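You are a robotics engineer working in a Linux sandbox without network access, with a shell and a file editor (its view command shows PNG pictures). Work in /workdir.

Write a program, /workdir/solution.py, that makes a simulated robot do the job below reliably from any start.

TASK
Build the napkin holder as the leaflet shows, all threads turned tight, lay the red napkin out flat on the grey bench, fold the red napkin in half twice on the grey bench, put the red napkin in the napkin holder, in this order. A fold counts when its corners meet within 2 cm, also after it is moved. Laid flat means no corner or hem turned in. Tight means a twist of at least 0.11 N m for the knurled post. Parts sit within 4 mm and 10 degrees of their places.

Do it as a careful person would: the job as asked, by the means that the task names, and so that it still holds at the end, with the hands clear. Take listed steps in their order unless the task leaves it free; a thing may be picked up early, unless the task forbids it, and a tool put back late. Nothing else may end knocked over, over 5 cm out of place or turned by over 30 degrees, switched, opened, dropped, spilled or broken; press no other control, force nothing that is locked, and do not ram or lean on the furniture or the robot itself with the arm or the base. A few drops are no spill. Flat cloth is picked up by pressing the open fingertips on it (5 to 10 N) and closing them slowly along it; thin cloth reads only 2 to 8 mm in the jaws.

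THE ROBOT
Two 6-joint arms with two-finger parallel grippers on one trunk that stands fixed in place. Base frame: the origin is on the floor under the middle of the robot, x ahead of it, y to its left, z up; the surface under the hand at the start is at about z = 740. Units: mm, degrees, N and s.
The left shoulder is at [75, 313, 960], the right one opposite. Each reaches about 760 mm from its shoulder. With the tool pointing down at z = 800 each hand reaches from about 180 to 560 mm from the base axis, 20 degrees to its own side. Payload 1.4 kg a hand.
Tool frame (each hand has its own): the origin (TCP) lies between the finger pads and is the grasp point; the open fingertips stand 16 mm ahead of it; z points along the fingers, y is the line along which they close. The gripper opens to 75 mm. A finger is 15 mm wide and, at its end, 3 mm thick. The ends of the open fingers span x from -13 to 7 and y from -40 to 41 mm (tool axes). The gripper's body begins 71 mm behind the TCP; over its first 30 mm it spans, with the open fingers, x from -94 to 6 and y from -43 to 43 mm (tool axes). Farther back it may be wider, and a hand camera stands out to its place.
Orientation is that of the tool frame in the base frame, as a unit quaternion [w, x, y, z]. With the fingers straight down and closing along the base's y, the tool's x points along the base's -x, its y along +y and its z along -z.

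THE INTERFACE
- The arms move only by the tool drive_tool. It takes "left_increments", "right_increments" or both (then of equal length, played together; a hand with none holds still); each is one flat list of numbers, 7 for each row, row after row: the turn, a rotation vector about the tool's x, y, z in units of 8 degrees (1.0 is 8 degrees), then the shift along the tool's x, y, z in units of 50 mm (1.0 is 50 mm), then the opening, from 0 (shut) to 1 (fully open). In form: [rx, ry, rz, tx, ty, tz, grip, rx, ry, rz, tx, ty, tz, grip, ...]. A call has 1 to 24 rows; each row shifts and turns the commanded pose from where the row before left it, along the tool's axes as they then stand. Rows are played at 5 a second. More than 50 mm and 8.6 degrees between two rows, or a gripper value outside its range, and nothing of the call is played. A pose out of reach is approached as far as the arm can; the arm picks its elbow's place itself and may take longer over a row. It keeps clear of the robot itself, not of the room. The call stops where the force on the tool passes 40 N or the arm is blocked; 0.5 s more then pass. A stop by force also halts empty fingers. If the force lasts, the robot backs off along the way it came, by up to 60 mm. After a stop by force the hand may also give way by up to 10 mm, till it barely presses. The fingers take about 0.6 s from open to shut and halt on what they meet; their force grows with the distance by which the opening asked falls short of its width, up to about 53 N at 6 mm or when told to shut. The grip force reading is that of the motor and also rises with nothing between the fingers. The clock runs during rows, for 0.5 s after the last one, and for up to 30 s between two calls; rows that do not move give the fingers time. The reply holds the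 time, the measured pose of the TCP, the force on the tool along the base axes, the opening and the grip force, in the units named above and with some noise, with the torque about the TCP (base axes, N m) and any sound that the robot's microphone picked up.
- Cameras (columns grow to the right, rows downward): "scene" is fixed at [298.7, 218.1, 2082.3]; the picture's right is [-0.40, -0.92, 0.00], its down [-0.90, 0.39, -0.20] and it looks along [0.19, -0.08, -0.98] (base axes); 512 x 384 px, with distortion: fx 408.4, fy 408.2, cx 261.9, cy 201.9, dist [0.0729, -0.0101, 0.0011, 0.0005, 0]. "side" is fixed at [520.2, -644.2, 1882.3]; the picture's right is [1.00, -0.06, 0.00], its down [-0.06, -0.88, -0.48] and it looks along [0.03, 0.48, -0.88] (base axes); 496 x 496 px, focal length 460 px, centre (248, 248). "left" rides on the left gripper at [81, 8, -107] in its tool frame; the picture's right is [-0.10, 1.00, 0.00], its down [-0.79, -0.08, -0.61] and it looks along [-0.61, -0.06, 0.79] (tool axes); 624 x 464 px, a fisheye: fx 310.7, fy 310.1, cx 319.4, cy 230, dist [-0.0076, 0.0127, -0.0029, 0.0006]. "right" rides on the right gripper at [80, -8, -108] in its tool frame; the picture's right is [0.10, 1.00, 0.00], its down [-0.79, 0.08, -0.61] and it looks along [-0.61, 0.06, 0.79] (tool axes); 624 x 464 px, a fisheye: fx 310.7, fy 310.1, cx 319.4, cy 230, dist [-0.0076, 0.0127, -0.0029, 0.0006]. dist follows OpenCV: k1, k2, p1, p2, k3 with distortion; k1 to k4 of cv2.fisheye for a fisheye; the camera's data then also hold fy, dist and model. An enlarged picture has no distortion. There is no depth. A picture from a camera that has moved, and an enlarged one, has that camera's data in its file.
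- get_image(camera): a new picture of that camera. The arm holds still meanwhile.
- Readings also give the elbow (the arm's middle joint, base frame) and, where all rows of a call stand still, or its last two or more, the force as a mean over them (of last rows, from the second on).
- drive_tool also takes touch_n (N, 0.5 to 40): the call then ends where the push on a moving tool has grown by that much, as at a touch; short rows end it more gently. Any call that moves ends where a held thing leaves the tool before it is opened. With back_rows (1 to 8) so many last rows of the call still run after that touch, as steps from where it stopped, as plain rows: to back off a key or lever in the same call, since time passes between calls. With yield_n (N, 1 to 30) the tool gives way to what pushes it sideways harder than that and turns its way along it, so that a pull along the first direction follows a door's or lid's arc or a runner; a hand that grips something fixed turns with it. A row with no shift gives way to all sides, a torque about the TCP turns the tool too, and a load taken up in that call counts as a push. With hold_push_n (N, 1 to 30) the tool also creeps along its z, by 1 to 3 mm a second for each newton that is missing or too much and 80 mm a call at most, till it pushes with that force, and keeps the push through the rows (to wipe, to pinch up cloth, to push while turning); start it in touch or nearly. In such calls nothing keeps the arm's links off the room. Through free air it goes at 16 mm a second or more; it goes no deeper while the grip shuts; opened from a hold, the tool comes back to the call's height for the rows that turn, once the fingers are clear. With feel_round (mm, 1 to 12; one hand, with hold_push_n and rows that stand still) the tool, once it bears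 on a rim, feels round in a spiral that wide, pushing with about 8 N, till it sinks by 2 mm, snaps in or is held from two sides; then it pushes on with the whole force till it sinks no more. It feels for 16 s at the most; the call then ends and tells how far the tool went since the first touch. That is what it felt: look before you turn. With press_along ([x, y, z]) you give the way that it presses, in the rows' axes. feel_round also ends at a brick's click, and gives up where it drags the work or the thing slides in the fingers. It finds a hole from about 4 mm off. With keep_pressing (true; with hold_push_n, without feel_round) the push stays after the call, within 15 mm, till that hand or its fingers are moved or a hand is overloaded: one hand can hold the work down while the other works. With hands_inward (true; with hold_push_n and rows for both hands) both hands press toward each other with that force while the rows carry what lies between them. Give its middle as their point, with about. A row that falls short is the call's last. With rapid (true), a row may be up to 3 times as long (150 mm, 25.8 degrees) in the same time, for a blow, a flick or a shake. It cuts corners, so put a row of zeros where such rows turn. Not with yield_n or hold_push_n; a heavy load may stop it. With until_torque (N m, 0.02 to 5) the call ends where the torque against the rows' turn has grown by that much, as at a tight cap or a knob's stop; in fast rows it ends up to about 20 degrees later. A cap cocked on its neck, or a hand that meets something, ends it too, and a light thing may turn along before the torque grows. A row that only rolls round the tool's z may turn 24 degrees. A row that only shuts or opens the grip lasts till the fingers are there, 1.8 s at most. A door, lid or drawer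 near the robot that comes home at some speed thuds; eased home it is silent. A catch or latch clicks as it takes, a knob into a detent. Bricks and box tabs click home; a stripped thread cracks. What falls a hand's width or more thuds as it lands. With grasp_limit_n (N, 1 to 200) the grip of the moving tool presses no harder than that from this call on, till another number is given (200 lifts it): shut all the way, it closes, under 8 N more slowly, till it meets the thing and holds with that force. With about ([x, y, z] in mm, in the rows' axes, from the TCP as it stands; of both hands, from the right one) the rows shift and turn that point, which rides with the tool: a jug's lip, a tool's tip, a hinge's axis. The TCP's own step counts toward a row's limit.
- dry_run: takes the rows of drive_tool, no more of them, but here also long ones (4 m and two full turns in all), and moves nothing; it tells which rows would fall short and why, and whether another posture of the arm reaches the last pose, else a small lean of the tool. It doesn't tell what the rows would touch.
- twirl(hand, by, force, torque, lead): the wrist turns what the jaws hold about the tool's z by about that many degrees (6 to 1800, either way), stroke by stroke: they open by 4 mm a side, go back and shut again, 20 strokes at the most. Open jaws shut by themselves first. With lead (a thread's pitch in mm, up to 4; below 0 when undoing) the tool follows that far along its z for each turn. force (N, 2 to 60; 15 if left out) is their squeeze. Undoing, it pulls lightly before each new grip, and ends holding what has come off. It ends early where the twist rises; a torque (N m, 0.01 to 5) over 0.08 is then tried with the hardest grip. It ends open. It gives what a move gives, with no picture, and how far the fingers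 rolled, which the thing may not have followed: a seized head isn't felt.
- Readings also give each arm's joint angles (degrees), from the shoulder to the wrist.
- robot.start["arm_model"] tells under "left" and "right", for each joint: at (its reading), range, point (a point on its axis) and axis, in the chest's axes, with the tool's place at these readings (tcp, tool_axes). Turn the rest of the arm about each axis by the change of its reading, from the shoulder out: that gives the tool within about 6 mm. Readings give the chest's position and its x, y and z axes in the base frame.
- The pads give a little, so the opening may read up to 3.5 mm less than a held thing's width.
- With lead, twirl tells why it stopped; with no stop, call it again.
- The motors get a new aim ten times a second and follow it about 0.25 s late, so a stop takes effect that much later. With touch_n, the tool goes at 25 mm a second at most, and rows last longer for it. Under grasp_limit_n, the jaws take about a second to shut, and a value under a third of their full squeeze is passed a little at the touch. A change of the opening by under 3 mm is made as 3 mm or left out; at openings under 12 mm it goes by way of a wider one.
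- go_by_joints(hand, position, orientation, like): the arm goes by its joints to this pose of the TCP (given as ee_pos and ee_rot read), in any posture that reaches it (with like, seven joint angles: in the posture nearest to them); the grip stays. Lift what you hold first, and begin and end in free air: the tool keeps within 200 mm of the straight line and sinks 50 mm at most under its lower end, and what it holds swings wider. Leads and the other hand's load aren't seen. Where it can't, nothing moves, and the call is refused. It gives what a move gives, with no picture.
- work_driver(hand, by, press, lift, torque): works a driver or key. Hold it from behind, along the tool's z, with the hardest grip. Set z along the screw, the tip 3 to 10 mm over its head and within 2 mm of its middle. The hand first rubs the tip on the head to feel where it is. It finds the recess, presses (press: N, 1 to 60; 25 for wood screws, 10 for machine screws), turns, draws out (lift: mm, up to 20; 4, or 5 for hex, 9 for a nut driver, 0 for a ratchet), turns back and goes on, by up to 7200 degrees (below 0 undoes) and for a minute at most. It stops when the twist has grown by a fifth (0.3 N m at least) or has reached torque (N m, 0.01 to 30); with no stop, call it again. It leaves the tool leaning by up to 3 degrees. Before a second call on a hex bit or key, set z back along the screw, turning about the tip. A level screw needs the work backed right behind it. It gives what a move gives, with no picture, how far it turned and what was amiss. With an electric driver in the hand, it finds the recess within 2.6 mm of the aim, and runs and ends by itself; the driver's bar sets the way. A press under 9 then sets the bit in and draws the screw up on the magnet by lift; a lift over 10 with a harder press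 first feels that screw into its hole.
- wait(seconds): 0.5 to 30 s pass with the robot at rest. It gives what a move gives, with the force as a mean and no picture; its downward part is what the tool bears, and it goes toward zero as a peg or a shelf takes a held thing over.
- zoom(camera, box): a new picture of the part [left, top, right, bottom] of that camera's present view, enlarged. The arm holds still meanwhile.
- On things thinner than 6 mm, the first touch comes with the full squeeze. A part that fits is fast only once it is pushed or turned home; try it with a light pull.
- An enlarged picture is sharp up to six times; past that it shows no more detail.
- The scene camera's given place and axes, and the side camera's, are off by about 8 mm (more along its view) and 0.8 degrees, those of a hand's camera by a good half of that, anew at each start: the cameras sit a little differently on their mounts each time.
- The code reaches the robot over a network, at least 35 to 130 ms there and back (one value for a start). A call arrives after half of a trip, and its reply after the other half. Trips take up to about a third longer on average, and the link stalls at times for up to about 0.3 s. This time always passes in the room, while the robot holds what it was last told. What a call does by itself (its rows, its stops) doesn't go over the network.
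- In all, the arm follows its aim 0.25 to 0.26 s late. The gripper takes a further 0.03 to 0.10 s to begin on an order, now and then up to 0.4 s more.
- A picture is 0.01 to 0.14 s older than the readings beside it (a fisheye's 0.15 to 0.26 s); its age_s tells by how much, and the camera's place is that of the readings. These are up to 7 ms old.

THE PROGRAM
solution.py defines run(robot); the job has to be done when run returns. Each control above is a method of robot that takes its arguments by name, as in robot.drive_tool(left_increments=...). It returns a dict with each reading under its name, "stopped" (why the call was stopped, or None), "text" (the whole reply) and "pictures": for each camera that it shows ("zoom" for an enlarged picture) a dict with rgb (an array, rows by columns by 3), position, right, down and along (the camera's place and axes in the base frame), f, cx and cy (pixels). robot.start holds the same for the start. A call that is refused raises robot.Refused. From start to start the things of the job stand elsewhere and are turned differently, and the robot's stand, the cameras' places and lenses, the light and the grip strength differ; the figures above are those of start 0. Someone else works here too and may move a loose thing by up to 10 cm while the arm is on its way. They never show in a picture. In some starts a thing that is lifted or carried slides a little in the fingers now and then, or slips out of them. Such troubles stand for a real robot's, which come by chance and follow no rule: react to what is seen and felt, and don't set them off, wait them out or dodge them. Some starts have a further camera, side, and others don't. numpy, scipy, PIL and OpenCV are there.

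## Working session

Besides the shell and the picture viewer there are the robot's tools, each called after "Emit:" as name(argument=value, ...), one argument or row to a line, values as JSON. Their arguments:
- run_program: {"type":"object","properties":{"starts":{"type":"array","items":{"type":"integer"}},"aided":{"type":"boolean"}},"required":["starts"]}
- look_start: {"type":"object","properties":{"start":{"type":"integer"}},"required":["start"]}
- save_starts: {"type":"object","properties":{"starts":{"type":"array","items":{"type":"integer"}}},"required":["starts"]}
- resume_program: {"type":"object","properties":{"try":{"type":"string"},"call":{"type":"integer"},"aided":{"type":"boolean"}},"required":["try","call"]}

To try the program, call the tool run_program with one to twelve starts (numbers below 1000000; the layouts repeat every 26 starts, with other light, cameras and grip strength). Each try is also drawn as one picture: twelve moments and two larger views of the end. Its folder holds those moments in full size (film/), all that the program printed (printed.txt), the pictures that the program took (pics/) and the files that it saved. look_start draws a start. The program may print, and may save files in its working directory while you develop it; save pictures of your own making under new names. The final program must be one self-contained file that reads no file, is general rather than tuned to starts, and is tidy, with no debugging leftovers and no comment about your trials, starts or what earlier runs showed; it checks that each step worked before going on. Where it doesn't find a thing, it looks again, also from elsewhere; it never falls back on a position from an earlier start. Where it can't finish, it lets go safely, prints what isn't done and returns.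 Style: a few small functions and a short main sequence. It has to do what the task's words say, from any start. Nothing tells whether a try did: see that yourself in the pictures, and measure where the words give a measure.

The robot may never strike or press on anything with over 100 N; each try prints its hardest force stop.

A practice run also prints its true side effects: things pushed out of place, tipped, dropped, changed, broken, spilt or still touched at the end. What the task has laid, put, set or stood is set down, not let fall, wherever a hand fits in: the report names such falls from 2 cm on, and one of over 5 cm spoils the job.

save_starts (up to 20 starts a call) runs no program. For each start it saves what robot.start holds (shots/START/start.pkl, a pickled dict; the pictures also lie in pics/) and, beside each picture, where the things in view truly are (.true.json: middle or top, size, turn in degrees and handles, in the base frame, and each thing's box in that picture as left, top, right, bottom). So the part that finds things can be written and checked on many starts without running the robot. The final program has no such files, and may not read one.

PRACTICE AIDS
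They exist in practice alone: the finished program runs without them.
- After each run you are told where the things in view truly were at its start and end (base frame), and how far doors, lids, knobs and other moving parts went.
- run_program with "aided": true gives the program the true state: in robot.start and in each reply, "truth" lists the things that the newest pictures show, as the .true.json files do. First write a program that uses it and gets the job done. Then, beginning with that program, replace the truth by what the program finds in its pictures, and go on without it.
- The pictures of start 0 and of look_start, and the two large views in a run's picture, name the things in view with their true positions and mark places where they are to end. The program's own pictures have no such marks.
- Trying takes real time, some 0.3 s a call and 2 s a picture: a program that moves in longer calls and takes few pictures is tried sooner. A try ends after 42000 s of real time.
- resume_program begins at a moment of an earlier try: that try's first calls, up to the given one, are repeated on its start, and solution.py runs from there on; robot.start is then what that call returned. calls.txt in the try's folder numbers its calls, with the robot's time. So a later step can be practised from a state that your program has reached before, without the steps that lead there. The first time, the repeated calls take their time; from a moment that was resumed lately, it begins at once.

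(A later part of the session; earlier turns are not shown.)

```bash
cd /workdir && cat src/h_handling.py
```

```text
# ---------------------------------------------------------------- carrying the napkin
# Pinches hold the ends of a ridge. A ridge's pose has y along the ridge and x toward the cloth that trails.

PINCH_OPENING, PINCH_PRESS, PLEAT = 42.0, 12.0, 1.1  # jaws that are closer than PLEAT hold no pleat
LEANS = np.arange(0, 101, 2.5)

# Where a ridge goes as the hanging cloth is pulled out: back and up from its last place, and the fingers' lean toward the cloth.
# It waits at the hang, goes through the swing at a stop per row, and slowly through the touchdown. Then the jaws open by `parting`.
Pull = collections.namedtuple("Pull", "hang swing touchdown parting")
HEM_PULL = Pull([(359, 355, 40), (359, 335, 40)], [(231, 297, 36), (124, 202, 25), (39, 91, 12)], [(-10, 44, 7), (-20, 29, 5), (-10, 10, 3), (0, 2, 0)], 55)
ROUGH_PULL = Pull([(352, 372, 0), (352, 352, 0)], [(241, 345, 0), (137, 280, -8), (59, 147, -16), (16, 52, -20)], [(0, 13, -20)], 55)
FOLD_PULL = Pull([(245, 208, 22), (245, 188, 22)], [(165, 168, 22), (100, 100, 24), (58, 46, 27)], [(28, 17, 30), (0, 10, 30)], 18)
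STOW_PULL = Pull([(228, 260, 30), (228, 226, 30)], [(145, 198, 27), (75, 135, 20), (22, 68, 11)], [(-10, 42, 7), (-20, 29, 5), (-10, 11, 3), (0, 4, 0)], 55)


def within_reach(hand, tools, most=14.0, slack=5.0):
    """The tool poses, leaning outward about the fingertips as far as the reach needs, by `most` from one to the next."""
    tips = tools[:, :3, 3] + tools[:, :3, :3] @ FINGERTIPS
    axes = unit(np.cross((tips - shoulder(hand.side)) * [1, 1, 0], Z))

    def leant(leans):
        turns = Rotation.from_rotvec((axes * leans[..., None]).reshape(-1, 3), degrees=True).as_matrix()
        out = np.tile(tools, (len(leans), 1, 1, 1))
        out[..., :3, :3] = turns.reshape(len(leans), -1, 3, 3) @ tools[:, :3, :3]
        out[..., :3, 3] = tips - out[..., :3, :3] @ FINGERTIPS
        return out

    room = hand.slack(leant(LEANS[:, None]))
    need = LEANS[np.argmax(room >= np.minimum(slack, room.max(0)), 0)]
    order = np.arange(len(need))
    return leant((need - most * np.abs(order[:, None] - order)).max(1)[None])[0], need


def hands_apart(rig, lefts, rights):
    """The least gap between the two arms, over pairs of tool poses."""
    gaps = []
    for tools in zip(lefts, rights):
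        a, b = (arm_balls(hand, tool, PINCH_OPENING) for hand, tool in zip(rig.hands, tools))
        gaps.append(ball_gap(a[a[:, 3] > 7], b[b[:, 3] > 7]))
    return min(gaps)


def sweep(rig, stops, step=30.0, **options):
    """Move hands together through poses, given as equally long lists."""
    paths = {hand: [] for hand in stops}
    last = {hand: hand.aim for hand in stops}
    for goals in zip(*stops.values()):
        count = max(len(hand.line(goal, step, last[hand])) for hand, goal in zip(stops, goals))
        for hand, goal in zip(stops, goals):
            paths[hand] += [(blend(last[hand], goal, (i + 1) / count), hand.opening) for i in range(count)]
            last[hand] = goal
    return rig.drive(paths, **options)


def bench_room(room, points, overhang=0.0):
    """How far points of the bench top are from its edges and from the things on it."""
    edges = (BENCH_SIZE / 2 + overhang - np.abs(carry(inv(room.bench), points)[..., :2])).min(-1)
    things = room.clutter + [Block(room.holder, (HOLDER_HALF, HOLDER_HALF, 99)), Block(room.board, (*BOARD_HALF, 99))]
    return np.min([edges] + [block.distance(points) for block in things], 0)


def free_place(room, size, yaw, wanted, overhang=0.0):
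    """A place for a rectangle of cloth, clear of other things and near a wanted point."""
    spots = carry(turn(Z, yaw), box(*(np.linspace(-s / 2, s / 2, 11) for s in size), (0,)))
    middles = box(np.arange(300, 620, 10), np.arange(-200, 240, 10), (CLOTH_Z,))
    margins = bench_room(room, middles[:, None] + spots, overhang).min(1)
    scores = np.minimum(margins, 18 + margins / 10) - norm((middles[:, :2] - wanted) * [0.15, 0.05])
    return flat_pose(*middles[scores.argmax(), :2], yaw, CLOTH_Z)


# `skew` is that of the cloth there, to the ridge. An exact pinch is aimed by the hand's camera, and an even one has to draw in both sides alike.
Pinch = collections.namedtuple("Pinch", "place closing cost skew exact even", defaults=(0.0, 0.0, True, False))


class Carry:
    """A way for the hands to take the napkin by a ridge and bring that through `stops`. `pinches` gives the choices for each of its ends."""

    def __init__(self, room, pinches, inward, widest=0.0):
        self.room, self.grips, self.cost = room, {}, np.inf
        places = np.array([choices[0].place for choices in pinches])
        if len(places) == 2:
            inward = square_to(places[1] - places[0]) * np.sign(square_to(places[1] - places[0]) @ inward)
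        self.start = flat_pose(*places.mean(0), heading(inward), CLOTH_Z)
        self.span = self.width = norm(places[-1] - places[0])
        self.widest = max(widest, self.span) * (len(places) - 1)
        self.pinches = {np.sign(square_to(inward) @ (choices[0].place - places.mean(0))): choices for choices in pinches}
        self.shifts = dict.fromkeys(room.rig.hands, 0.0)

    def tools(self, hand, sign, pinch, grip, span):
        righting = swivel(Z, -pinch.skew * np.clip(np.arange(len(self.stops) - 1) / 2, 0, 1))
        tools, leans = within_reach(hand, moved(self.stops[1:] @ shift(y=sign * span / 2) @ righting @ grip, self.shifts[hand]))
        return np.r_[[self.start @ shift(y=sign * self.span / 2) @ grip], tools], leans

    def ways(self, hand, sign, most=9):
        """The cheapest ways in which a hand can carry one end: (cost, tool poses, pinch, grip)."""
        found = []
        options = [(pinch.cost + (lean / 13) ** 2, pinch, flat_pose(*pinch.place, heading(pinch.closing), CLOTH_Z) @ turn(X, lean) @ turn(Z, yaw) @ DOWN @ pose(-FINGERTIPS))
                   for pinch in self.pinches[sign] for lean in (0, 10, -10, 20, -20, 30, -30, 40, -40) for yaw in (90, -90)]
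        for cost, pinch, tool in sorted(options, key=lambda option: option[0]):
            if len(found) < most and hand.slack(tool) > 2.5:
                grip = inv(self.start @ shift(y=sign * self.span / 2)) @ tool
                tools, leans = (np.concatenate(part) for part in zip(*[self.tools(hand, sign, pinch, grip, span) for span in {self.span, self.widest}]))
                margin = hand.slack(tools).min()
                if margin > 1:
                    margin = min(margin, self.room.clearance(hand, moved(tools, 8 * Z), PINCH_OPENING, other=False).min())
                if margin > 1:
                    found.append((cost + leans.max() / 6 + leans[-1] / 4 + 2 * max(0, 5 - margin), tools, pinch, grip))
        return found

    def plan(self, hand=None):
        """Choose the grips, for both hands or for the given one; the cost stays infinite where there are none."""
        hands = [hand] if hand else self.room.rig.hands
        signs = [0] if hand else [hand.side * np.sign(self.stops[:, 1, 1].sum()) for hand in hands]
        for ways in sorted(itertools.product(*map(self.ways, hands, signs)), key=lambda ways: sum(way[0] for way in ways)):
            cost = sum(way[0] for way in ways)
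            if cost < self.cost and len(ways) == 2:
                gap = hands_apart(self.room.rig, ways[0][1], ways[1][1])
                cost += np.inf if gap < 6 else max(0, 25 - gap) / 2
            if cost < self.cost:
                self.cost, self.grips = cost, {hand: (sign, *way[2:]) for hand, sign, way in zip(hands, signs, ways)}
        return self

    def paths(self, first, last=None):
        return {hand: self.tools(hand, *grip, self.width)[0][first:last] for hand, grip in self.grips.items()}


class Drape(Carry):
    """Pinch the napkin, lift it till it hangs, and pull it out on the bench. As the jaws open, the trailing finger stands still."""

    def __init__(self, room, pinches, inward, end, pull, widest=0.0, over=25.0):
        super().__init__(room, pinches, inward, widest)
        self.end, self.pull = end, pull
        back, height, lean = pull.hang[0]
        lift = [blend(self.start, end @ shift(back), share) @ shift(z=z) @ turn(Y, -share * lean)
                for share, z in ((0, 0), (0, 50), (0.2, 0.55 * height), *((share, height + over) for share in (0.4, 0.7, 1)))]
        lay = [end @ shift(x, 0, z) @ turn(Y, -lean) for x, z, lean in pull.hang + pull.swing + pull.touchdown]
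        self.stops = np.array(lift + lay + [lay[-1] @ shift(-pull.parting / 2, 0, z) for z in (0, 50)])

    def held(self):
        return all(hand.width > PLEAT for hand in self.grips)

    def play(self, cloth):
        rig, landing = self.room.rig, 8 + len(self.pull.swing)
        self.shifts = pinch_up(self.room, cloth, {hand: (path[0], self.grips[hand][1]) for hand, path in self.paths(0, 1).items()})
        print("   lift", sweep(rig, self.paths(1, 6), 40), [hand.width for hand in self.grips])
        if self.widest > self.span and self.held():
            self.stretch()
        sweep(rig, self.paths(6, 7))
        rig.update(rig.robot.wait(seconds=1.0))
        watch_hang(self)
        sweep(rig, self.paths(7, 8), 15)
        print("   pull", rig.drive({hand: [(tool, 0) for tool in path] for hand, path in self.paths(8, landing).items()}, rapid=True))
        print("   down", sweep(rig, self.paths(landing, -2), 14), [hand.width for hand in self.grips])
        watch_down(self)
        parting = self.pull.parting
        shares = np.linspace(0, 1, 2 + parting // 15)[1:]
        rig.drive({hand: [(blend(*path[:2], share), share * parting) for share in shares] + [(blend(*path[1:], share), parting) for share in (0, 0.4, 1)]
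                   for hand, path in self.paths(-3).items()})

    def stretch(self):
        """Move the hands apart till the soft arms begin to lag, as the cloth between them comes taut."""
        left, right = self.room.rig.hands
        lags = [norm(at(left.aim) - at(right.aim)) - norm(at(left.pose) - at(right.pose))]
        while self.width < self.widest and self.held() and lags[-1] < min(lags) + 7:
            self.width = min(self.width + 12, self.widest)
            sweep(self.room.rig, self.paths(5, 6))
            lags.append(norm(at(left.aim) - at(right.aim)) - norm(at(left.pose) - at(right.pose)))
        self.width -= max(0, lags[-1] - min(lags) - 5)
        print("   stretch", round(self.span), round(self.width), np.round(lags), left.width, right.width)


class Slide(Carry):
    """Press a fingertip of each hand on the napkin, and turn and shift it on the bench."""

    def __init__(self, room, start, end, span):
        spots = carry(start, [(0, span / 2, 0), (0, -span / 2, 0)])[:, :2]
        super().__init__(room, [[Pinch(spot, way) for way in start[:2, :2].T] for spot in spots], start[:2, 0])
        self.stops = np.array([blend(start, end, share) for share in np.linspace(0, 1, 17)])

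    def play(self, cloth):
        rig, paths = self.room.rig, self.paths(0)
        for hand, path in paths.items():
            travel(self.room, hand, moved(path[0], 45 * Z), 0)
        sweep(rig, {hand: [moved(path[0], 6 * Z)] for hand, path in paths.items()}, 20)
        rig.settle({hand: moved(path[0], 6 * Z) for hand, path in paths.items()}, 2.0, 1)
        steps = [(0, 3, 0), (0, 0, 0), (0, 0, 2), (0, 0, 4), *((i, 0, 6) for i in range(len(self.stops))), (-1, 0, 6)]
        rig.drive({hand: [(hand.pushing(moved(path[i], rise * Z), -force * Z, FINGERTIPS), 0) for i, rise, force in steps] for hand, path in paths.items()})
        sweep(rig, {hand: [moved(hand.pose, rise * Z) for rise in (0, 10, 50)] for hand in paths}, 20)


def watch_hang(drape):
    pass


def watch_down(drape):
    pass


def pinch_up(room, cloth, targets):
    """Pinch a pleat with each hand at its (tool pose, pinch); returns by how much the hands' own cameras corrected these."""
    rig, shifts, drawn = room.rig, {hand: np.zeros(3) for hand in targets}, dict.fromkeys(targets, 0.0)
    for hand, (tool, _) in targets.items():
        travel(room, hand, moved(tool, 45 * Z), PINCH_OPENING)
    for attempt, tilt in enumerate((1.5, 3.0, 0.0)):
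        tools = {hand: moved(tool @ pose(FINGERTIPS) @ turn(X, tilt * np.sign(tool[:2, 1] @ pinch.closing) * (not pinch.even)) @ pose(-FINGERTIPS), 4 * Z)
                 for hand, (tool, pinch) in targets.items()}
        sweep(rig, {hand: [moved(tool, shifts[hand])] for hand, tool in tools.items()}, 20)
        rig.settle({hand: moved(tool, shifts[hand]) for hand, tool in tools.items()}, 2.0, 1)
        shifts.update({hand: seen_shift(hand, cloth, pinch.place, shifts[hand]) for hand, (_, pinch) in targets.items() if pinch.exact and not drawn[hand]})
        if any(hand.slack(moved(tool, shifts[hand])) < 0 for hand, tool in tools.items()):
            break
        rig.settle({hand: moved(tool, shifts[hand]) for hand, tool in tools.items()}, 1.3, 3)
        for hand, (_, pinch) in targets.items():
            if pinch.even:
                print("   before", hand.name, np.round(off_middle(hand, cloth, pinch, drawn[hand]), 1))
        press_and_close(rig, list(tools))
        print("   pinched", tilt, [(hand.name, hand.width) for hand in tools])
        for hand, (_, pinch) in list(targets.items()):
            miss = 0.0
            if pinch.even and hand.width > PLEAT:
                miss, drawn[hand] = off_middle(hand, cloth, pinch, max(PINCH_OPENING / 2, drawn[hand] + 10))
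                print("   after", hand.name, round(miss, 1), round(drawn[hand], 1))
            if hand.width > PLEAT and abs(miss) < (3, 4, np.inf)[attempt]:
                del targets[hand]
            else:
                shifts[hand] = shifts[hand] - np.r_[miss * pinch.closing, 0]
        if not targets:
            return shifts
        let_go(rig, targets, 6)
    let_go(rig, shifts, 60)
    raise Mishap("a pinch did not take")


def press_and_close(rig, hands):
    """Press the open fingertips on the cloth and close them slowly, with a jiggle that keeps the joints from sticking."""
    rests = {hand: moved(hand.aim, -6 * Z) for hand in hands}
    pressed = {hand: [hand.pushing(rest, -share * PINCH_PRESS * Z, FINGERTIPS) for share in (0, 0.3, 0.6, 1, 1)] for hand, rest in rests.items()}
    rig.drive({hand: [(tool, PINCH_OPENING) for tool in tools] for hand, tools in pressed.items()})
    widths = [*np.arange(PINCH_OPENING - 5, 11, -5), 0, 0]
    if rig.drive({hand: [(tools[-1] @ shift(0.6 * (i % 2)), width) for i, width in enumerate(widths)] for hand, tools in pressed.items()}):
        rig.drive({hand: [(tools[-1], hand.width)] * 2 + [(tools[-1], 0)] * 3 for hand, tools in pressed.items()})
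    sweep(rig, {hand: [rest] for hand, rest in rests.items()}, 15)


def let_go(rig, hands, height):
    rig.drive({hand: [(backed(hand.aim, by), width) for by, width in ((6, hand.opening), (6, PINCH_OPENING), (6, PINCH_OPENING), (height, PINCH_OPENING))] for hand in hands})
```

```bash
cd /workdir && cat src/i_napkin.py
```

```text
# ---------------------------------------------------------------- spreading and folding the napkin

HEM_INSET = 7.0 + PINCH_OPENING / 2  # from the held hem to the middle of a pinch
SIDE_INSET = 11.0


def tip_pinches(cloth, tip, inward, neat):
    """The ways to pinch at a tip of the outline, for a ridge that has the cloth on its inward side."""
    pinches = []
    if tip.true > 0.4:
        hem, side = sorted(tip.ways, key=lambda way: way @ inward)
        skew = wrap(heading(side) - heading(inward))
        pinches += [Pinch(tip.place + SIDE_INSET * hem + HEM_INSET * side, turn(Z, by)[:2, :2] @ side, abs(by) / 2, skew) for by in (0, 12, -12)]
    spots = tip.place + box(range(-50, 51, 3), range(-50, 51, 3), (0,))[:, :2]
    for by in () if neat else (0, 30, -30, 60, -60, 90):
        closing = turn(Z, by)[:2, :2] @ inward
        depth = np.minimum(*(cloth.read(cloth.depth, spots + s * PINCH_OPENING / 2 * closing) for s in (1, -1)))
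        misses = norm(spots - tip.place) + 50 * np.maximum(0, 10 - depth)
        pinches.append(Pinch(spots[misses.argmin()], closing, abs(by) / 8 + misses.min() / 4, exact=False))
    return sorted(pinches, key=lambda pinch: pinch.cost)


def holds(room, cloth):
    """Pairs of tips by which to lift the napkin, with their promise: true corners, a hem between them, and a wide span."""
    for a, b in itertools.combinations(cloth.tips, 2):
        span, along = norm(b.place - a.place), unit(b.place - a.place)
        inward = square_to(along) * np.sign((cloth.centre - a.place) @ square_to(along))
        beyond = ((a.place - cloth.outline) @ inward).max()
        hem = max(tip.true * (max(tip.ways @ way) > 0.97) for tip, way in ((a, along), (b, -along))) * (beyond < 20)
        if 150 < span < NAPKIN + 25:
            offsets = cloth.plan.points[..., :2] - a.place
            hem += max(0, cloth.squareness(np.abs(offsets @ inward - 30) < 40, along)) / 2
            yield 100 * (a.true + b.true) + 70 * hem + 0.4 * span - 0.7 * beyond - 0.3 * (a.angle + b.angle) + 10 * room.whims(()), a, b, inward


def plan_spread(room, cloth, may_finish):
    """The most promising lift. Held by two true corners, the napkin is pulled toward the robot and should come to lie flat.
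    Else it is pulled away, which leaves the corners that hung lowest near at hand."""
    yaw, depth = heading(room.bench[:, 0]), NAPKIN - HEM_INSET - PINCH_OPENING / 2
    toward = free_place(room, (NAPKIN, NAPKIN), yaw, (410, 20)) @ shift(NAPKIN / 2 - depth)
    away = free_place(room, (depth, NAPKIN + 50), yaw + 180, (440, 30)) @ shift(-depth / 2)
    best = (-np.inf, None)
    for promise, a, b, inward in sorted(holds(room, cloth), key=lambda hold: -hold[0])[:40]:
        for neat in (True, False)[not (may_finish and min(a.true, b.true) > 0.4 and inward[0] > 0):]:
            if promise + 100 * neat - 15 > best[0]:
                pinches = [tip_pinches(cloth, tip, inward, neat) for tip in (a, b)]
                way = (inward, toward, HEM_PULL) if neat else (-inward * np.sign(inward[0]), away, ROUGH_PULL)
                drape = Drape(room, pinches, *way, NAPKIN + 5).plan()
                print("   hold", a.place.round(), b.place.round(), round(a.true, 1), round(b.true, 1), round(promise), round(heading(inward)), neat, drape.cost)
                best = max(best, (promise + 100 * neat - drape.cost, drape), key=lambda choice: choice[0])
    for tip in sorted(cloth.tips, key=lambda tip: tip.angle - 100 * tip.true + 10 * room.whims(())):
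        for hand in room.rig.hands if best[1] is None else ():
            drape = Drape(room, [tip_pinches(cloth, tip, unit(cloth.centre - tip.place), False)], -X[:2], away, ROUGH_PULL).plan(hand)
            best = max(best, (-drape.cost, drape), key=lambda choice: choice[0])
    require(best[1], "no part of the napkin is within reach")
    return best[1]


def flat_corners(cloth):
    """The four corners, in turn, if the napkin lies flat with no corner or hem turned in."""
    corners = np.array([tip.place for tip in cloth.tips if tip.true > 0.3])
    if len(corners) == 4 and cloth.share > 0.95:
        hems = np.linspace(corners, np.roll(corners, 1, 0), 24)
        if norm(hems[-1] - hems[0]).min() > NAPKIN - 22 and norm(hems[..., None, :] - cloth.outline).min(-1).max() < 12:
            return corners
    return None


def middle_pinch(cloth, middle, inward, inset):
    """The pinch just inside an edge that is equally far from both its ends."""
    along, steps = square_to(inward) * np.sign(square_to(inward)[0]), np.arange(-230, 231)
    covered = cloth.read(cloth.mask, strip(middle, along, steps, np.arange(15, 45, 3)[:, None] * inward)).mean(1)
    line = middle + along * (covered @ steps / covered.sum()) + np.arange(-15, 60)[:, None] * inward
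    return Pinch(line[np.argmax(cloth.read(cloth.depth, line) >= inset)], along, even=True)


def fold_drape(room, pinches):
    """Lift the napkin by its middle line, so that the halves hang side by side, and pull them out together."""
    span = norm(pinches[0].place - pinches[1].place)
    middle = free_place(room, (NAPKIN / 2, span + 50), heading(room.bench[:, 0]), (390, 0))
    return Drape(room, [[pinch] for pinch in pinches], middle[:2, 0], middle @ shift(PINCH_OPENING / 2 - NAPKIN / 4), FOLD_PULL).plan()


def plan_fold(room, cloth, second):
    frame, size = cloth.rectangle()
    across = 0 if second else np.abs(frame[1, :2]).argmax()
    way = frame[:2, across]
    way = way * np.sign(way[0]) if second else way
    insets = (28, 14) if second else (SIDE_INSET, SIDE_INSET)
    return fold_drape(room, [middle_pinch(cloth, at(frame)[:2] + s * size[across] / 2 * way, -s * way, inset) for s, inset in zip((1, -1), insets)])


def plan_turn(room, cloth):
    """Turn the once folded napkin on the bench, so that both hands reach the middle of its long edges."""
    start = cloth.rectangle()[0]
    start = flat_pose(*at(start)[:2], heading(start[:, 0] * np.sign(start[0, 0])), CLOTH_Z)
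    best = (np.inf, None)
    for by in (45, -45, 60, -60, 75, -75):
        end = free_place(room, (NAPKIN / 2, NAPKIN), heading(room.bench[:, 0]) + by, (390, 40 - 80 * np.sign(by)), 45)
        fold = fold_drape(room, [Pinch(carry(end, (x, 0, 0))[:2], end[:2, 1]) for x in (NAPKIN / 4 - 28, 14 - NAPKIN / 4)])
        slide = Slide(room, start, end, 210).plan()
        print("   turn", by, at(end), slide.cost, fold.cost)
        best = min(best, (slide.cost / 2 + fold.cost + 2 * room.whims(()), slide), key=lambda choice: choice[0])
    require(best[1], "the folded napkin cannot be turned")
    return best[1]


def plan_stow(room, cloth, held, into):
    """Lift the folded napkin by the corner that lies toward `held`, and pull it out along a diagonal of the holder."""
    frame, size = cloth.rectangle()
    corners = carry(frame, box(*zip(-size / 2, size / 2), (0,)))[:, :2]
    corner = corners[np.argmax(corners @ held)]
    inward = unit(cloth.centre - corner)
    line = corner + np.arange(60)[:, None] * inward
    pinch = Pinch(line[np.argmax(cloth.read(cloth.depth, line) >= 12)] + inward * PINCH_OPENING / 2, inward)
    back = NAPKIN / 8 ** 0.5 - 17 - PINCH_OPENING
    drapes = [Drape(room, [[pinch]], inward, into @ turn(Z, yaw) @ shift(-back), STOW_PULL, over=70).plan(hand) for yaw in (45, 135, 225, 315) for hand in room.rig.hands]
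    print("   stow", [round(min(drape.cost, 999)) for drape in drapes])
    return min(drapes, key=lambda drape: drape.cost + 3 * room.whims(()))
```

```bash
cd /workdir && cat src/g_cloth.py && cat tests/cloth_common.py && cat tests/twolab2.py && cat tests/stow1.py
```

```text
# ---------------------------------------------------------------- seeing the napkin

NAPKIN, CLOTH_Z = 375.0, BENCH_Z + 2
STRIPES, FIRST_STRIPE = 50.0, 38.5  # from stripe to stripe, and about how far the first is from a hem
Tip = collections.namedtuple("Tip", "place ways angle true")  # a kink of the outline; `true` is near 1 at a flat corner of the napkin


def redness(logs):
    """High on the napkin, low on its stripes, and about nil on grey and on wood."""
    return logs @ np.float32([1.0, -1.7, 0.7])


def square_to(way):
    return np.array([-way[1], way[0]])


def strip(start, way, steps, aside):
    """Points at steps along a way, each in a row that reaches aside."""
    return start + steps[:, None, None] * way + aside


def stripe_wave(reds, steps):
    """The stripes of a strip as a complex wave, whose angle tells where they lie."""
    profile = reds.mean(1)
    return (profile.mean() - profile) @ np.exp(2j * np.pi * steps / STRIPES)


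def wave_shift(wave):
    return np.angle(wave) * STRIPES / (2 * np.pi)


class Cloth:
    """The napkin as it lies in a plan of the bench."""

    def __init__(self, plan, grey):
        self.plan, cell = plan, plan.cell
        red = redness(plan.logs - grey)
        self.red = red = (red - np.median(red[plan.seen & (red < 0.2)])) * plan.seen
        strong = cv2.morphologyEx(np.uint8(red > 0.35), cv2.MORPH_OPEN, disc(3 / cell))
        mask = cv2.morphologyEx(strong, cv2.MORPH_CLOSE, disc(16 / cell)) | cv2.dilate(strong, disc(16 / cell)) & (red > 0.08)
        mask = np.uint8(cv2.GaussianBlur(np.float32(mask), (0, 0), 2 / cell) > 0.7)
        contour = max(cv2.findContours(mask, cv2.RETR_EXTERNAL, cv2.CHAIN_APPROX_NONE)[0], key=cv2.contourArea, default=None)
        require(contour is not None and cv2.contourArea(contour) * cell ** 2 > 8000, "the napkin is not in sight")
        self.mask = cv2.drawContours(np.zeros_like(mask), [contour], 0, 1, -1)
        self.depth = cv2.distanceTransform(self.mask, cv2.DIST_L2, 5) * cell
        self.share = self.mask.sum() * (cell / NAPKIN) ** 2
        self.centre = plan.place(np.argwhere(self.mask).mean(0))
        line = ndimage.gaussian_filter1d(plan.place(contour[:, 0, ::-1]), 1.5, axis=0, mode="wrap")
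        gone = np.r_[0, np.cumsum(norm(np.diff(line, axis=0)))]
        self.outline = np.stack([np.interp(np.arange(0, gone[-1]), gone, c) for c in line.T], -1)
        slope = sum(part * cv2.Sobel(cv2.GaussianBlur(red, (0, 0), 1.5 / cell), -1, *order) for part, order in ((1, (0, 1)), (1j, (1, 0))))
        self.weave = slope ** 4 / (np.abs(slope) ** 2 + 1e-6) * (self.depth > 5)

    def read(self, image, points):
        cells = self.plan.cells(points)[..., ::-1]
        return sample(np.float32(image), cells.reshape(len(cells), -1, 2)).reshape(cells.shape[:-1])

    def squareness(self, where, way):
        """From -1 to 1, how well the stripes in a part of the plan run along and across a direction."""
        weave = self.weave[where]
        return (weave.sum() / complex(*unit(way)) ** 4).real / (np.abs(weave).sum() + 1e-3)

    def tips(self, arm=26):
        ahead, behind = (unit(np.roll(self.outline, s, 0) - self.outline) for s in (-arm, arm))
        angles = np.degrees(np.arccos(np.clip((ahead * behind).sum(1), -1, 1)))
        angles[self.read(self.mask, self.outline + 8 * unit(ahead + behind)) < 0.5] = 180
        return [self.tip(i, angles[i]) for i in np.flatnonzero((angles == ndimage.minimum_filter1d(angles, arm, mode="wrap")) & (angles < 155))]

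    def tip(self, index, angle):
        sides = [np.take(self.outline, index + s * np.arange(8, 52), 0, mode="wrap") for s in (1, -1)]
        ways = np.array([unit(side[22:].mean(0) - side[:22].mean(0)) for side in sides])
        bent = max(np.ptp(side @ square_to(way)) for side, way in zip(sides, ways))
        place = sides[0].mean(0) + ways[0] * np.linalg.lstsq(np.c_[ways[0], -ways[1]], sides[1].mean(0) - sides[0].mean(0), rcond=None)[0][0]
        stripes = self.squareness(norm(self.plan.points[..., :2] - place) < 70, turn(Z, 45)[:2, :2] @ ways.sum(0))
        steps = np.arange(12, 12 + STRIPES)
        tucks = [wave_shift(stripe_wave(self.read(self.red, strip(place, way, steps, steps[::4, None] * other)), steps - FIRST_STRIPE)) for way, other in (ways, ways[::-1])]
        flaws = np.array([abs(ways[0] @ ways[1]) / 0.35, bent / 7, norm(place - self.outline[index]) / 12, (1 - stripes) / 0.7, *np.divide(tucks, 9)])
        return Tip(place if flaws[2] < 0.7 else self.outline[index], ways, angle, float(np.exp(-(flaws ** 4).sum())))

    def rectangle(self):
        """The pose of the smallest rectangle round the napkin, with y along its longer sides, and its size."""
        middle, size, angle = cv2.minAreaRect(np.float32(self.outline))
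        return flat_pose(*middle, angle + 90 * (size[0] > size[1])), np.sort(size)


def find_napkin(room):
    """Look at the napkin from above, with the hands out of the way."""
    park(room, *room.rig.hands)
    wide = room.rig.overview()
    outline = Cloth(bench_plan(room, wide, CLOTH_Z, 2.0), room.grey).outline
    low, high = outline.min(0) - 30, outline.max(0) + 30
    near = room.rig.zoom(wide, box(*zip(low, high), (CLOTH_Z,)))
    return Cloth(Plan(near, CLOTH_Z, low, high, 1.0), room.grey)


def seen_shift(hand, cloth, place, guess, reach=18):
    """How far the hand's own camera finds the cloth round a place from where the plan has it."""
    view = hand.picture()
    plan = Plan(view, CLOTH_Z, place + guess[:2] - 64, place + guess[:2] + 64, 1.0)
    valid = plan.seen & ~shaded(plan, view, place_balls(hand.pose, hand_balls(hand.width)[:-8]))
    points = np.dstack(np.mgrid[:128 + 2 * reach, :128 + 2 * reach]) + plan.low - reach - guess[:2]
    scores = cv2.matchTemplate(cloth.read(cloth.red, points), cv2.GaussianBlur(redness(plan.logs), (0, 0), 1.5), cv2.TM_CCOEFF_NORMED, mask=np.uint8(valid))
    best = np.unravel_index(np.nan_to_num(scores).argmax(), scores.shape)
    print("   seen", hand.name, reach - np.array(best), scores[best], valid.mean())
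    return guess + np.r_[reach - np.array(best), 0.0] * (scores[best] > 0.75)


def off_middle(hand, cloth, pinch, drawn):
    """By the stripes in the hand's picture, how far along its closing way the jaws stand from the cloth's point that is to be pinched,
    and how far the cloth has been drawn in from each side, which should be about `drawn`."""
    view, tip, steps = hand.picture(), carry(hand.pose, FINGERTIPS)[:2], np.arange(42, 42 + 2 * STRIPES)
    aside = np.arange(0, 16, 2)[:, None] * square_to(pinch.closing) * np.sign(square_to(pinch.closing) @ (cloth.centre - pinch.place))
    pulls = []
    for way in (pinch.closing, -pinch.closing):
        pixels = view.project(np.pad(strip(tip, way, steps, aside), [(0, 0), (0, 0), (0, 1)], constant_values=CLOTH_Z))
        seen = stripe_wave(redness(np.log(sample(view.rgb, pixels) + 20.0)), steps)
        planned = stripe_wave(cloth.read(cloth.red, strip(pinch.place, way, steps + drawn, aside)), steps)
        pulls.append(drawn + wave_shift(planned / seen))
    return (pulls[0] - pulls[1]) / 2, np.mean(pulls)
def loose_blocks(room):
    """dev: unassembled parts as obstacles, from the truth"""
    out = []
    for t in room.rig.robot.truth:
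        if 'centre' in t and t['name'] in ('wire rail', 'name plate', 'knurled post'):
            half = {'wire rail': (5, 85, 72), 'name plate': (40, 5, 50), 'knurled post': (22, 22, 30)}[t['name']]
            out.append(Block(flat_pose(*(np.array(t['centre']) + room.off)[:2], t['yaw']), half))
    return out
def unbuilt(robot):
    room = surveyed(robot); park(room, *room.rig.hands); find_clutter(room); room.heap = []
    room.clutter += loose_blocks(room)
    return room
_zoom = Rig.zoom
def _zoom2(s, *a, **k):
    s.last_zoom = _zoom(s, *a, **k); return s.last_zoom
Rig.zoom = _zoom2
def look(room, name):
    c = find_napkin(room); z = room.rig.last_zoom
    z.truth = things(room.rig, 'red napkin'); z.grey = room.grey; z.off = room.off; keep(z, name); c.view = z; c.name = name
    c.open = z.truth[0]['lies_open'] if z.truth else -1; c.tc = np.array(z.truth[0]['own_corners']) + room.off if z.truth else np.zeros((4, 3))
    checkpoint(room, name); clock(room, f'{name} open {c.open} share {c.share:.2f}')
    return c
def mark(c, d):
    p = [g[1].place for g in d.grips.values()]; c.view.marks = [(p[0], p[-1])] + [(g[1].place - 19 * g[1].closing, g[1].place + 19 * g[1].closing) for g in d.grips.values()]; keep(c.view, c.name)
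    print('   plan', round(d.cost), [(h.name, at(t[0])[:2].round().tolist(), round(heading(t[0][:3, 0])), [round(float(np.degrees(np.arccos(-p[2, 2])))) for p in t[[0, 6, -1]]]) for h, t in {h: d.tools(h, *g, d.span)[0] for h, g in d.grips.items()}.items()], at(d.end).round())
def gaps(tc): return [round(float(norm(tc[a] - tc[b]))) for a, b in itertools.combinations(range(4), 2)]
def relink(room):
    for p in room.parts: p.kind = {'post': POST, 'rail': RAIL}.get(p.kind.name, PLATE); p.balls = p.kind.balls
tag = ['']
def snap(room, name, cams):
    for cam in cams:
        if cam == 'side' and cam not in room.rig.robot.start['pictures'] and not getattr(room, 'side', True): continue
        try: v = room.rig.picture(cam) if cam == 'side' else getattr(room.rig, cam).picture()
        except Exception: continue
        v.truth = things(room.rig, 'red napkin'); v.off = room.off; v.hands = [(h.pose, h.width) for h in room.rig.hands]; keep(v, f'{tag[0]}_{name}_{cam}')
def offs(d, tc):
    """corners in the frame of the drape's end, rounded"""
    return carry(inv(d.end), tc).round().astype(int).tolist() if len(tc) else None
def tcs(room):
    t = things(room.rig, 'red napkin'); return np.array(t[0]['own_corners']) + room.off if t else np.zeros((0, 3))
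def watch_hang(d):
    if tag[0][:1] in 'fs': snap(d.room, 'hang', ['side']); print('   hang', offs(d, tcs(d.room)))
def watch_down(d):
    if tag[0][:1] in 'fs': snap(d.room, 'down', ['side']); print('   down', offs(d, tcs(d.room)))
def pair_gaps(tc): return sorted(gaps(tc))
def folds(room, c, story):
    room.mishaps = 0; tag[0] = 'f1'
    d = plan_fold(room, c, False); mark(c, d); d.play(c)
    c = look(room, 'f1'); story.append(f'f1 {pair_gaps(c.tc)[:2]} {c.rectangle()[1].round()}'); print('   laid', offs(d, c.tc))
    plan_turn(room, c).play(c)
    c = look(room, 't'); story.append(f't {pair_gaps(c.tc)[:2]}'); tag[0] = 'f2'
    d = plan_fold(room, c, True); mark(c, d); d.play(c)
    c = look(room, 'f2'); story.append(f'f2 {pair_gaps(c.tc)[-1]} {c.rectangle()[1].round()}'); print('   laid', offs(d, c.tc))
    return c
def stow_test(room, c, story, k, opened, into=None):
    tag[0] = f's{k}'; held = unit(c.tc.mean(0)[:2] - c.centre) * (1 if opened else -1)
    d = plan_stow(room, c, held, flat_pose(390, 0, 0, CLOTH_Z) if into is None else into); mark(c, d); d.play(c)
    c = look(room, f's{k}'); story.append(f'{"O" if opened else "C"} {pair_gaps(c.tc)[-1]} {c.rectangle()[1].round()}'); print('   laid', offs(d, c.tc))
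    return c
def run_no(): return int(_os.getcwd().split('/')[-1].split('_')[0])
def press2(rig, hands, w, press):
    rests = {h: moved(h.aim, -6 * Z) for h in hands}
    pressed = {h: [h.pushing(r, -s * press * Z, FINGERTIPS) for s in (0, 0.3, 0.6, 1, 1)] for h, r in rests.items()}
    rig.drive({h: [(t, w) for t in ts] for h, ts in pressed.items()})
    widths = [*np.arange(w - 5, 11, -5), 0, 0]
    if rig.drive({h: [(ts[-1] @ shift(0.6 * (i % 2)), x) for i, x in enumerate(widths)] for h, ts in pressed.items()}):
        rig.drive({h: [(ts[-1], h.width)] * 2 + [(ts[-1], x) for x in np.linspace(h.width, 0, 4)[1:]] + [(ts[-1], 0)] * 2 for h, ts in pressed.items()})
    sweep(rig, {h: [r] for h, r in rests.items()}, 15)
VAR = [(66, 12, 25), (56, 12, 25), (56, 12, 45), (66, 12, 45), (56, 20, 35), (60, 7, 35)]
def pinch_up(room, cloth, targets):
    rig = room.rig; w, press, lift = VAR[run_no() % 6]; say('variant', w, press, lift)
    for h, (t, _) in targets.items(): travel(room, h, moved(t, 45 * Z), w)
    tools = {h: moved(t, 8 * Z) for h, (t, p) in targets.items()}
    sweep(rig, {h: [t] for h, t in tools.items()}, 20); rig.settle(tools, 2.0, 1)
    sh = {h: seen_shift(h, cloth, p.place, np.zeros(3)) for h, (t, p) in targets.items()}
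    tools = {h: moved(t, sh[h] - 4 * Z) for h, t in tools.items()}; t0 = tcs(room); u = np.r_[targets[rig.left][1].closing, 0]
    draw = lambda: ((tcs(room) - t0) @ u)[[0, 3, 1, 2]].round()
    if lift is None:
        rig.settle(tools, 1.3, 3); press2(rig, list(tools), w, press)
    else:
        rig.left.go(moved(tools[rig.left], 20 * Z)); rig.settle({rig.right: tools[rig.right]}, 1.3, 3); press2(rig, [rig.right], w, 12)
        if lift: rig.right.nudge(lift * Z, 15)
        say('  first', draw()); snap(room, 'pre', ['left'])
        rig.left.go(tools[rig.left], 10); rig.settle({rig.left: tools[rig.left]}, 1.3, 3); press2(rig, [rig.left], w, press)
    say('  draw', draw(), [h.width for h in rig.hands], [np.round(off_middle(h, cloth, p, w / 2), 1) for h, (t, p) in targets.items()])
    snap(room, 'pinch', ['left'])
    sweep(rig, {h: [moved(t, sh[h] + 50 * Z)] for h, (t, p) in targets.items()}, 20); snap(room, 'up', ['left'])
    return sh
@guard
def run(robot):
    room, _ = restore(robot, '064_start3', 106); relink(room)
    c = look(room, 't'); tag[0] = 'f2'
    d = plan_fold(room, c, True); mark(c, d); d.width -= 4; d.play(c)
    c = look(room, 'f2'); say(f'f2 {pair_gaps(c.tc)[-1]} {c.rectangle()[1].round()}', offs(d, c.tc))
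@guard
def run(robot):
    room, _ = restore(robot, '059_start3', 64); relink(room); story = []
    try:
        c = look(room, 'r0'); print(flat_corners(c), [t.true for t in c.tips])
        c = folds(room, c, story)
        for k in range(4): c = stow_test(room, c, story, k, k % 2 == 0)
    finally: say(' | '.join(story))
```

```bash
cd /workdir && cat src/b_robot.py && cat dev/devtail.py
```

```text
# ---------------------------------------------------------------- moving the arms

JAW_SPAN = 75.0
JOINT_STIFFNESS = np.array([1.2, 1.2, 1.2, 0.3, 0.2, 0.2])  # N m per degree
FLEX = 0.35  # mm per N by which the arm bends beyond its motors


class Hand:
    """One arm. Poses are true ones: the motors' readings corrected by `offsets` and `base`."""

    def __init__(self, rig, name, side):
        self.rig, self.name, self.side = rig, name, side
        self.offsets, self.base = np.zeros(6), np.zeros(3)
        self.update(rig.robot.start)
        self.command = self.read.copy()
        self.opening = self.width
        self.mount = inv(self.read) @ View(rig.robot.start["pictures"][name]).pose
        self.part = self.grip = self.grasp = None

    def update(self, reply):
        w, x, y, z = reply[self.name + "_ee_rot"]
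        self.read = pose(reply[self.name + "_ee_pos"], Rotation.from_quat([x, y, z, w]).as_matrix())
        self.width = reply[self.name + "_grip_width"]
        self.force = np.array(reply.get(self.name + "_mean force", reply[self.name + "_wrist_force"]))

    def true(self, read):
        q = inverse(self.side, read)
        return moved(forward(self.side, q + self.offsets) @ inv(forward(self.side, q)) @ read, self.base)

    def motors(self, tool):
        """What the motors read at one or many true poses."""
        q = self.joints(tool)
        return forward(self.side, q) @ inv(forward(self.side, q + self.offsets)) @ moved(tool, -self.base)

    def joints(self, tools):
        """Motor angles for one or many true poses."""
        tools = np.array(tools)
        tools[..., :3, 3] -= self.base
        return inverse(self.side, tools) - self.offsets

    def slack(self, tools):
        return joint_slack(self.joints(tools))

    @property
    def pose(self):
        return self.true(self.read)

    @property
    def aim(self):
        return self.true(self.command)

    def line(self, goal, step=45.0, start=None):
        """Poses along the straight way to the goal."""
        start = self.aim if start is None else start
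        length, angle = apart(start, goal)
        count = int(max(1, np.ceil(length / step), np.ceil(angle / 7.5)))
        return [blend(start, goal, (i + 1) / count) for i in range(count)]

    def arc(self, goal, start=None):
        """Poses along the way on which all joints turn evenly."""
        start = self.aim if start is None else start
        q0, q1 = self.joints(start), self.joints(goal)
        count = max(2, int(np.abs(q1 - q0).max() / 7))
        while True:
            path = [moved(forward(self.side, q + self.offsets), self.base) for q in np.linspace(q0, q1, count + 1)]
            steps = np.array([apart(a, b) for a, b in zip(path, path[1:])]).max(0) / [45, 7.5]
            if steps.max() <= 1:
                return path[1:]
            count = max(count + 1, int(count * steps.max()))

    def rows(self, path):
        """Turn (pose, opening) pairs into increments, and advance the commanded pose."""
        out = []
        for goal, opening in path:
            if self.slack(goal) < -8:
                raise Mishap(f"the {self.name} hand cannot reach {at(goal).round()}")
            command = self.motors(goal)
            step = untwist(inv(self.command) @ command)
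            out += [*(step[3:] / 8), *(step[:3] / 50), np.clip(opening / JAW_SPAN, 0, 1)]
            self.command, self.opening = command, opening
        return [float(v) for v in out]

    def follow(self, poses, opening=None, **options):
        opening = self.opening if opening is None else opening
        return self.rig.drive({self: [(p, opening) for p in poses]}, **options)

    def go(self, goal, step=45.0, opening=None, **options):
        return self.follow(self.line(goal, step), opening, **options)

    def nudge(self, by, step=45.0, **options):
        return self.go(moved(self.aim, by), step, **options)

    def jaws(self, opening, **options):
        """Set the opening and give the fingers time."""
        self.follow([self.aim] * 2, opening, **options)
        return self.width

    def settle(self, goal, within=1.0, tries=5):
        return self.rig.settle({self: goal}, within, tries)

    def corrected(self, goal, gain=0.8, most=18.0):
        """The aim that should bring the soft joints from where they rest to the goal."""
        q = self.joints(self.aim) + gain * (self.joints(goal) - self.joints(self.pose))
        aim = moved(forward(self.side, q + self.offsets), self.base) if joint_slack(q) > 0 else goal
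        return aim if apart(aim, goal)[0] < most else goal

    def pushing(self, tool, force, point=(0, 0, 0)):
        """The aim that makes the soft joints bear on something at this pose with a force at a point of the tool."""
        q = self.joints(tool) + self.offsets
        ways = [carry(forward(self.side, q + 0.01 * e) - forward(self.side, q), point) for e in np.eye(6)]
        torques = np.array(ways) @ force / np.radians(0.01) / 1000
        return moved(forward(self.side, q + torques / JOINT_STIFFNESS), self.base)

    def picture(self):
        return self.mounted(self.rig.picture(self.name))

    def mounted(self, view):
        view.hand, view.tool, view.width = self, self.pose, self.width
        view.pose = view.tool @ self.mount
        return view


class Rig:
    """The robot with both hands and its cameras."""

    def __init__(self, robot):
        self.robot = robot
        self.left, self.right = Hand(self, "left", 1), Hand(self, "right", -1)
        self.hands = (self.left, self.right)
        self.scene_pose = View(robot.start["pictures"]["scene"]).pose
        self.heard = ""

    def other(self, hand):
        return self.left if hand is self.right else self.right

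    def update(self, reply):
        for hand in self.hands:
            hand.update(reply)
            if hand.part is not None:
                hand.part.pose = hand.pose @ hand.grasp
        self.reply = reply
        self.heard += reply.get("heard") or ""
        return reply

    def drive(self, paths, **options):
        """Play (pose, opening) pairs for one or both hands; returns why they were cut short, if they were."""
        count = max(len(path) for path in paths.values())
        paths = {hand: [(hand.aim, None)] + path + path[-1:] * (count - len(path)) for hand, path in paths.items()}
        longest = np.array([47.0, 8.1]) * (3 if options.get("rapid") else 1)
        cuts = np.max([[np.ceil(apart(a, b) / longest + 1e-6).max() for (a, _), (b, _) in zip(path, path[1:])] for path in paths.values()], 0)
        paths = {hand: [(blend(a, b, (i + 1) / n), opening) for (a, _), (b, opening), n in zip(path, path[1:], cuts) for i in range(int(n))]
                 for hand, path in paths.items()}
        for first in range(0, int(cuts.sum()), 24):
            rows = {hand.name + "_increments": hand.rows(path[first:first + 24]) for hand, path in paths.items()}
            reply = self.update(self.robot.drive_tool(**rows, **options))
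            if reply["stopped"] or "hand out of reach" in reply["text"]:
                for hand in paths:
                    hand.command = hand.read.copy()
                return reply["stopped"] or "out of reach"
        return None

    def settle(self, goals, within=1.0, tries=5):
        """Correct the aims till the hands rest at their goals."""
        for _ in range(tries):
            off = {hand: goal for hand, goal in goals.items()
                   if np.any(np.array(apart(hand.pose, goal)) > [within, 0.5 * within])}
            if not off:
                break
            self.drive({hand: [(p, hand.opening) for p in hand.line(hand.corrected(goal))] for hand, goal in off.items()})

    def picture(self, camera):
        return View(self.robot.get_image(camera=camera)["pictures"][camera])

    def overview(self):
        view = self.picture("scene")
        view.pose = self.scene_pose
        return view

    def zoom(self, view, points, least=80):
        """An enlarged picture of the part of a view that holds the points."""
        pixels = np.clip(view.project(points), 0, view.size)
        half = np.maximum(np.ptp(pixels, axis=0) / 2 + 6, least / 2 * view.size / view.size.max())
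        half = np.minimum(half, view.size / 2)
        middle = np.clip((pixels.min(0) + pixels.max(0)) / 2, half, view.size - half)
        corners = [int(round(v)) for v in np.r_[middle - half, middle + half]]
        camera = view.hand.name if view.hand else "scene"
        near = View(self.robot.zoom(camera=camera, box=corners)["pictures"]["zoom"])
        near.pose, near.hand, near.tool, near.width = view.pose, view.hand, view.tool, view.width
        return near


import pickle as _pk, time as _tm
np.set_printoptions(precision=1, suppress=True, linewidth=170)
class _Log:
    """dev wrapper: records every call"""
    def __init__(s, robot):
        s._r = robot; s.start = robot.start; s.Refused = robot.Refused; s.n = 0; s.last = robot.start; s.truth = robot.start.get('truth', [])
        s.f = open('calls.pkl', 'wb'); _pk.dump(('start', {}, robot.start), s.f); s.t0 = _tm.time()
    def __getattr__(s, name):
        def call(**k):
            r = getattr(s._r, name)(**k); s.n += 1; s.last = r
            if 'truth' in r: s.truth = r['truth']
            _pk.dump((name, k, r), s.f); s.f.flush()
            if r.get('stopped'): print('   [%d stopped] %s' % (s.n, r['stopped'][:150]))
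            for key in r:
                if 'sound' in key or 'heard' in key: print('   [%d %s] %s' % (s.n, key, r[key]))
            return r
        return call
def things(rig, name):
    return [t for t in rig.robot.truth if t['name'] == name]
class _P(_pk.Pickler):
    def persistent_id(s, o):
        if isinstance(o, _Log): return 'robot'
        if isinstance(o, type) and globals().get(o.__name__) is o: return 'G:' + o.__name__
    def reducer_override(s, o):
        if globals().get(type(o).__name__) is type(o) and not isinstance(o, _Log):
            d = dict(o.__dict__)
            if isinstance(o, View): d['tones'] = {}
            return (object.__new__, (type(o),), d)
        return NotImplemented
def checkpoint(room, name, extra=None):
    n = room.rig.robot.n
    with open(f'ck_{n}.pkl', 'wb') as f: _P(f).dump((room, extra, n))
    print(f'[checkpoint {name}: call {n}]')
def restore(robot, run, n):
    class U(_pk.Unpickler):
        def persistent_load(s, i): return robot if i == 'robot' else globals()[i[2:]]
    room, extra, robot.n = U(open(f'/workdir/runs/{run}/ck_{n}.pkl', 'rb')).load()
    return room, extra
def keep(view, name):
    cv2.imwrite(name + '.png', view.rgb[..., ::-1])
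    d = {k: v for k, v in view.__dict__.items() if k not in ('tones', 'hand')}; d['hand'] = view.hand.name if view.hand else None
    _pk.dump(d, open(name + '.pk', 'wb'))
import os as _os
def start_no(): return int(_os.getcwd().split('start')[-1].split('_')[0])
def surveyed(robot):
    """dev: survey with cache per start number"""
    path = f'/workdir/cache/{start_no()}.pkl'
    room = Room(robot); rig = room.rig
    if _os.path.exists(path):
        d = _pk.load(open(path, 'rb'))
        room.bench, room.holder, room.board, rig.scene_pose = d['room']
        for h in rig.hands: h.offsets, h.base, h.mount = d[h.name]
        for h in rig.hands: h.follow(h.arc(rest_pose(h)) + [rest_pose(h)])
    else:
        survey(room)
        _pk.dump({'room': (room.bench, room.holder, room.board, rig.scene_pose), **{h.name: (h.offsets, h.base, h.mount) for h in rig.hands}}, open(path, 'wb'))
    robot.get_image(camera='scene')
    t = [t for t in robot.truth if t['name'] == 'napkin holder' and 'centre' in t]
    b = [t for t in robot.truth if t['name'] == 'rail board']
    room.off = np.zeros(3)
    if t: room.off[:2] = (at(room.holder) - t[0]['centre'])[:2] if not b else ((at(room.holder) - t[0]['centre'] + at(room.board) - b[0]['centre']) / 2)[:2]
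    return room
def true_corners(room):
    room.rig.robot.get_image(camera='scene')
    n = things(room.rig, 'red napkin')[0]
    return np.array(n['own_corners']) + room.off, n['lies_open']
def see(room, name=None, low=(180, -330), high=(760, 400)):
    rig = room.rig; v = rig.overview()
    if not hasattr(room, 'grey'):
        P = Plan(v, 740, (0, -900), (1000, 600), 10.0); room.grey = np.median(P.logs[P.seen & within(P.points, room.bench, BENCH_SIZE / 2)], 0)
    z = rig.zoom(v, box((low[0], high[0]), (low[1], high[1]), (740,)))
    z.truth = [t for t in rig.robot.truth if t['name'] == 'red napkin']; z.grey = room.grey; z.off = room.off
    if name: keep(z, name)
    return Cloth(room, z)
def clock(room, what):
    print(f'{what}: sim {room.rig.reply["time"]:.0f} real {_tm.time() - room.rig.robot.t0:.0f} call {room.rig.robot.n}')
import traceback as _tb, builtins as _bi
_logf = open('log.txt', 'w')
def print(*a, **k):
    _bi.print(*a, file=_logf, flush=True)
def say(*a):
    print(*a); _bi.print(*a)
def guard(f):
    def run(robot):
        try: f(_Log(robot))
        except Exception as e:
            print(_tb.format_exc()); say('EXC', repr(e)[:150], [f'{x.name}:{x.lineno}' for x in _tb.extract_tb(e.__traceback__)[-4:]])
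    return run
_tn = [0]
def trace(sights, name):
    sights = sights if isinstance(sights, list) else [sights]
    for v in {id(s.view): s.view for s in sights}.values():
        im = v.rgb.copy()
        for s in sights:
            if s.view is not v: continue
            for u in v.pixels(s.contour(4.0)[0]): cv2.circle(im, tuple(int(a * 16) for a in u), 14, (255, 0, 255), -1, cv2.LINE_AA, 4)
            if len(s.rays):
                for u, o in zip(v.pixels(s.rays), np.abs(s.misses()) < 2.5 * s.noise): cv2.circle(im, tuple(int(a * 16) for a in u), 14, (0, 255, 0) if o else (255, 0, 0), -1, cv2.LINE_AA, 4)
        cv2.putText(im, f'{_tn[0]} {name}', (4, v.size[1] - 8), 0, 0.7, (255, 255, 0), 2)
        cv2.imwrite(f't{_tn[0]:03d}.jpg', im[..., ::-1]); print(f'   t{_tn[0]} {name}'); _tn[0] += 1
def truth_of(room, part):
    name = {'post': 'knurled post', 'rail': 'wire rail'}.get(part.kind.name, part.kind.name)
    c = [t for t in things(room.rig, name) if 'centre' in t]
    if not c: return 'no truth'
    t = min(c, key=lambda t: norm(t['centre'] - part.middle))
    return f"err {part.middle - t['centre'] - getattr(room, 'off', 0)} tilt {np.degrees(np.arccos(part.pose[2, 2])):.0f}/{t['tilt']}"
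def truth_at(room, part, seat):
    name = {'post': 'knurled post', 'rail': 'wire rail'}.get(part.kind.name, part.kind.name)
    c = [t for t in things(room.rig, name) if 'centre' in t]; H = [t for t in things(room.rig, 'napkin holder') if 'centre' in t]
    if not c or not H: return 'no truth'
    t = min(c, key=lambda t: norm(t['centre'] - part.middle)); H = flat_pose(*H[0]['centre'][:2], H[0]['yaw'])
    S = min(H @ part.seat @ part.kind.turns, key=lambda s: apart(s, seat)[1])
    return f"E {carry(inv(seat), part.middle) - carry(inv(S), t['centre'])} tilt {np.degrees(np.arccos((inv(seat) @ part.pose)[2, 2])):.0f}/{t['tilt']}"
```

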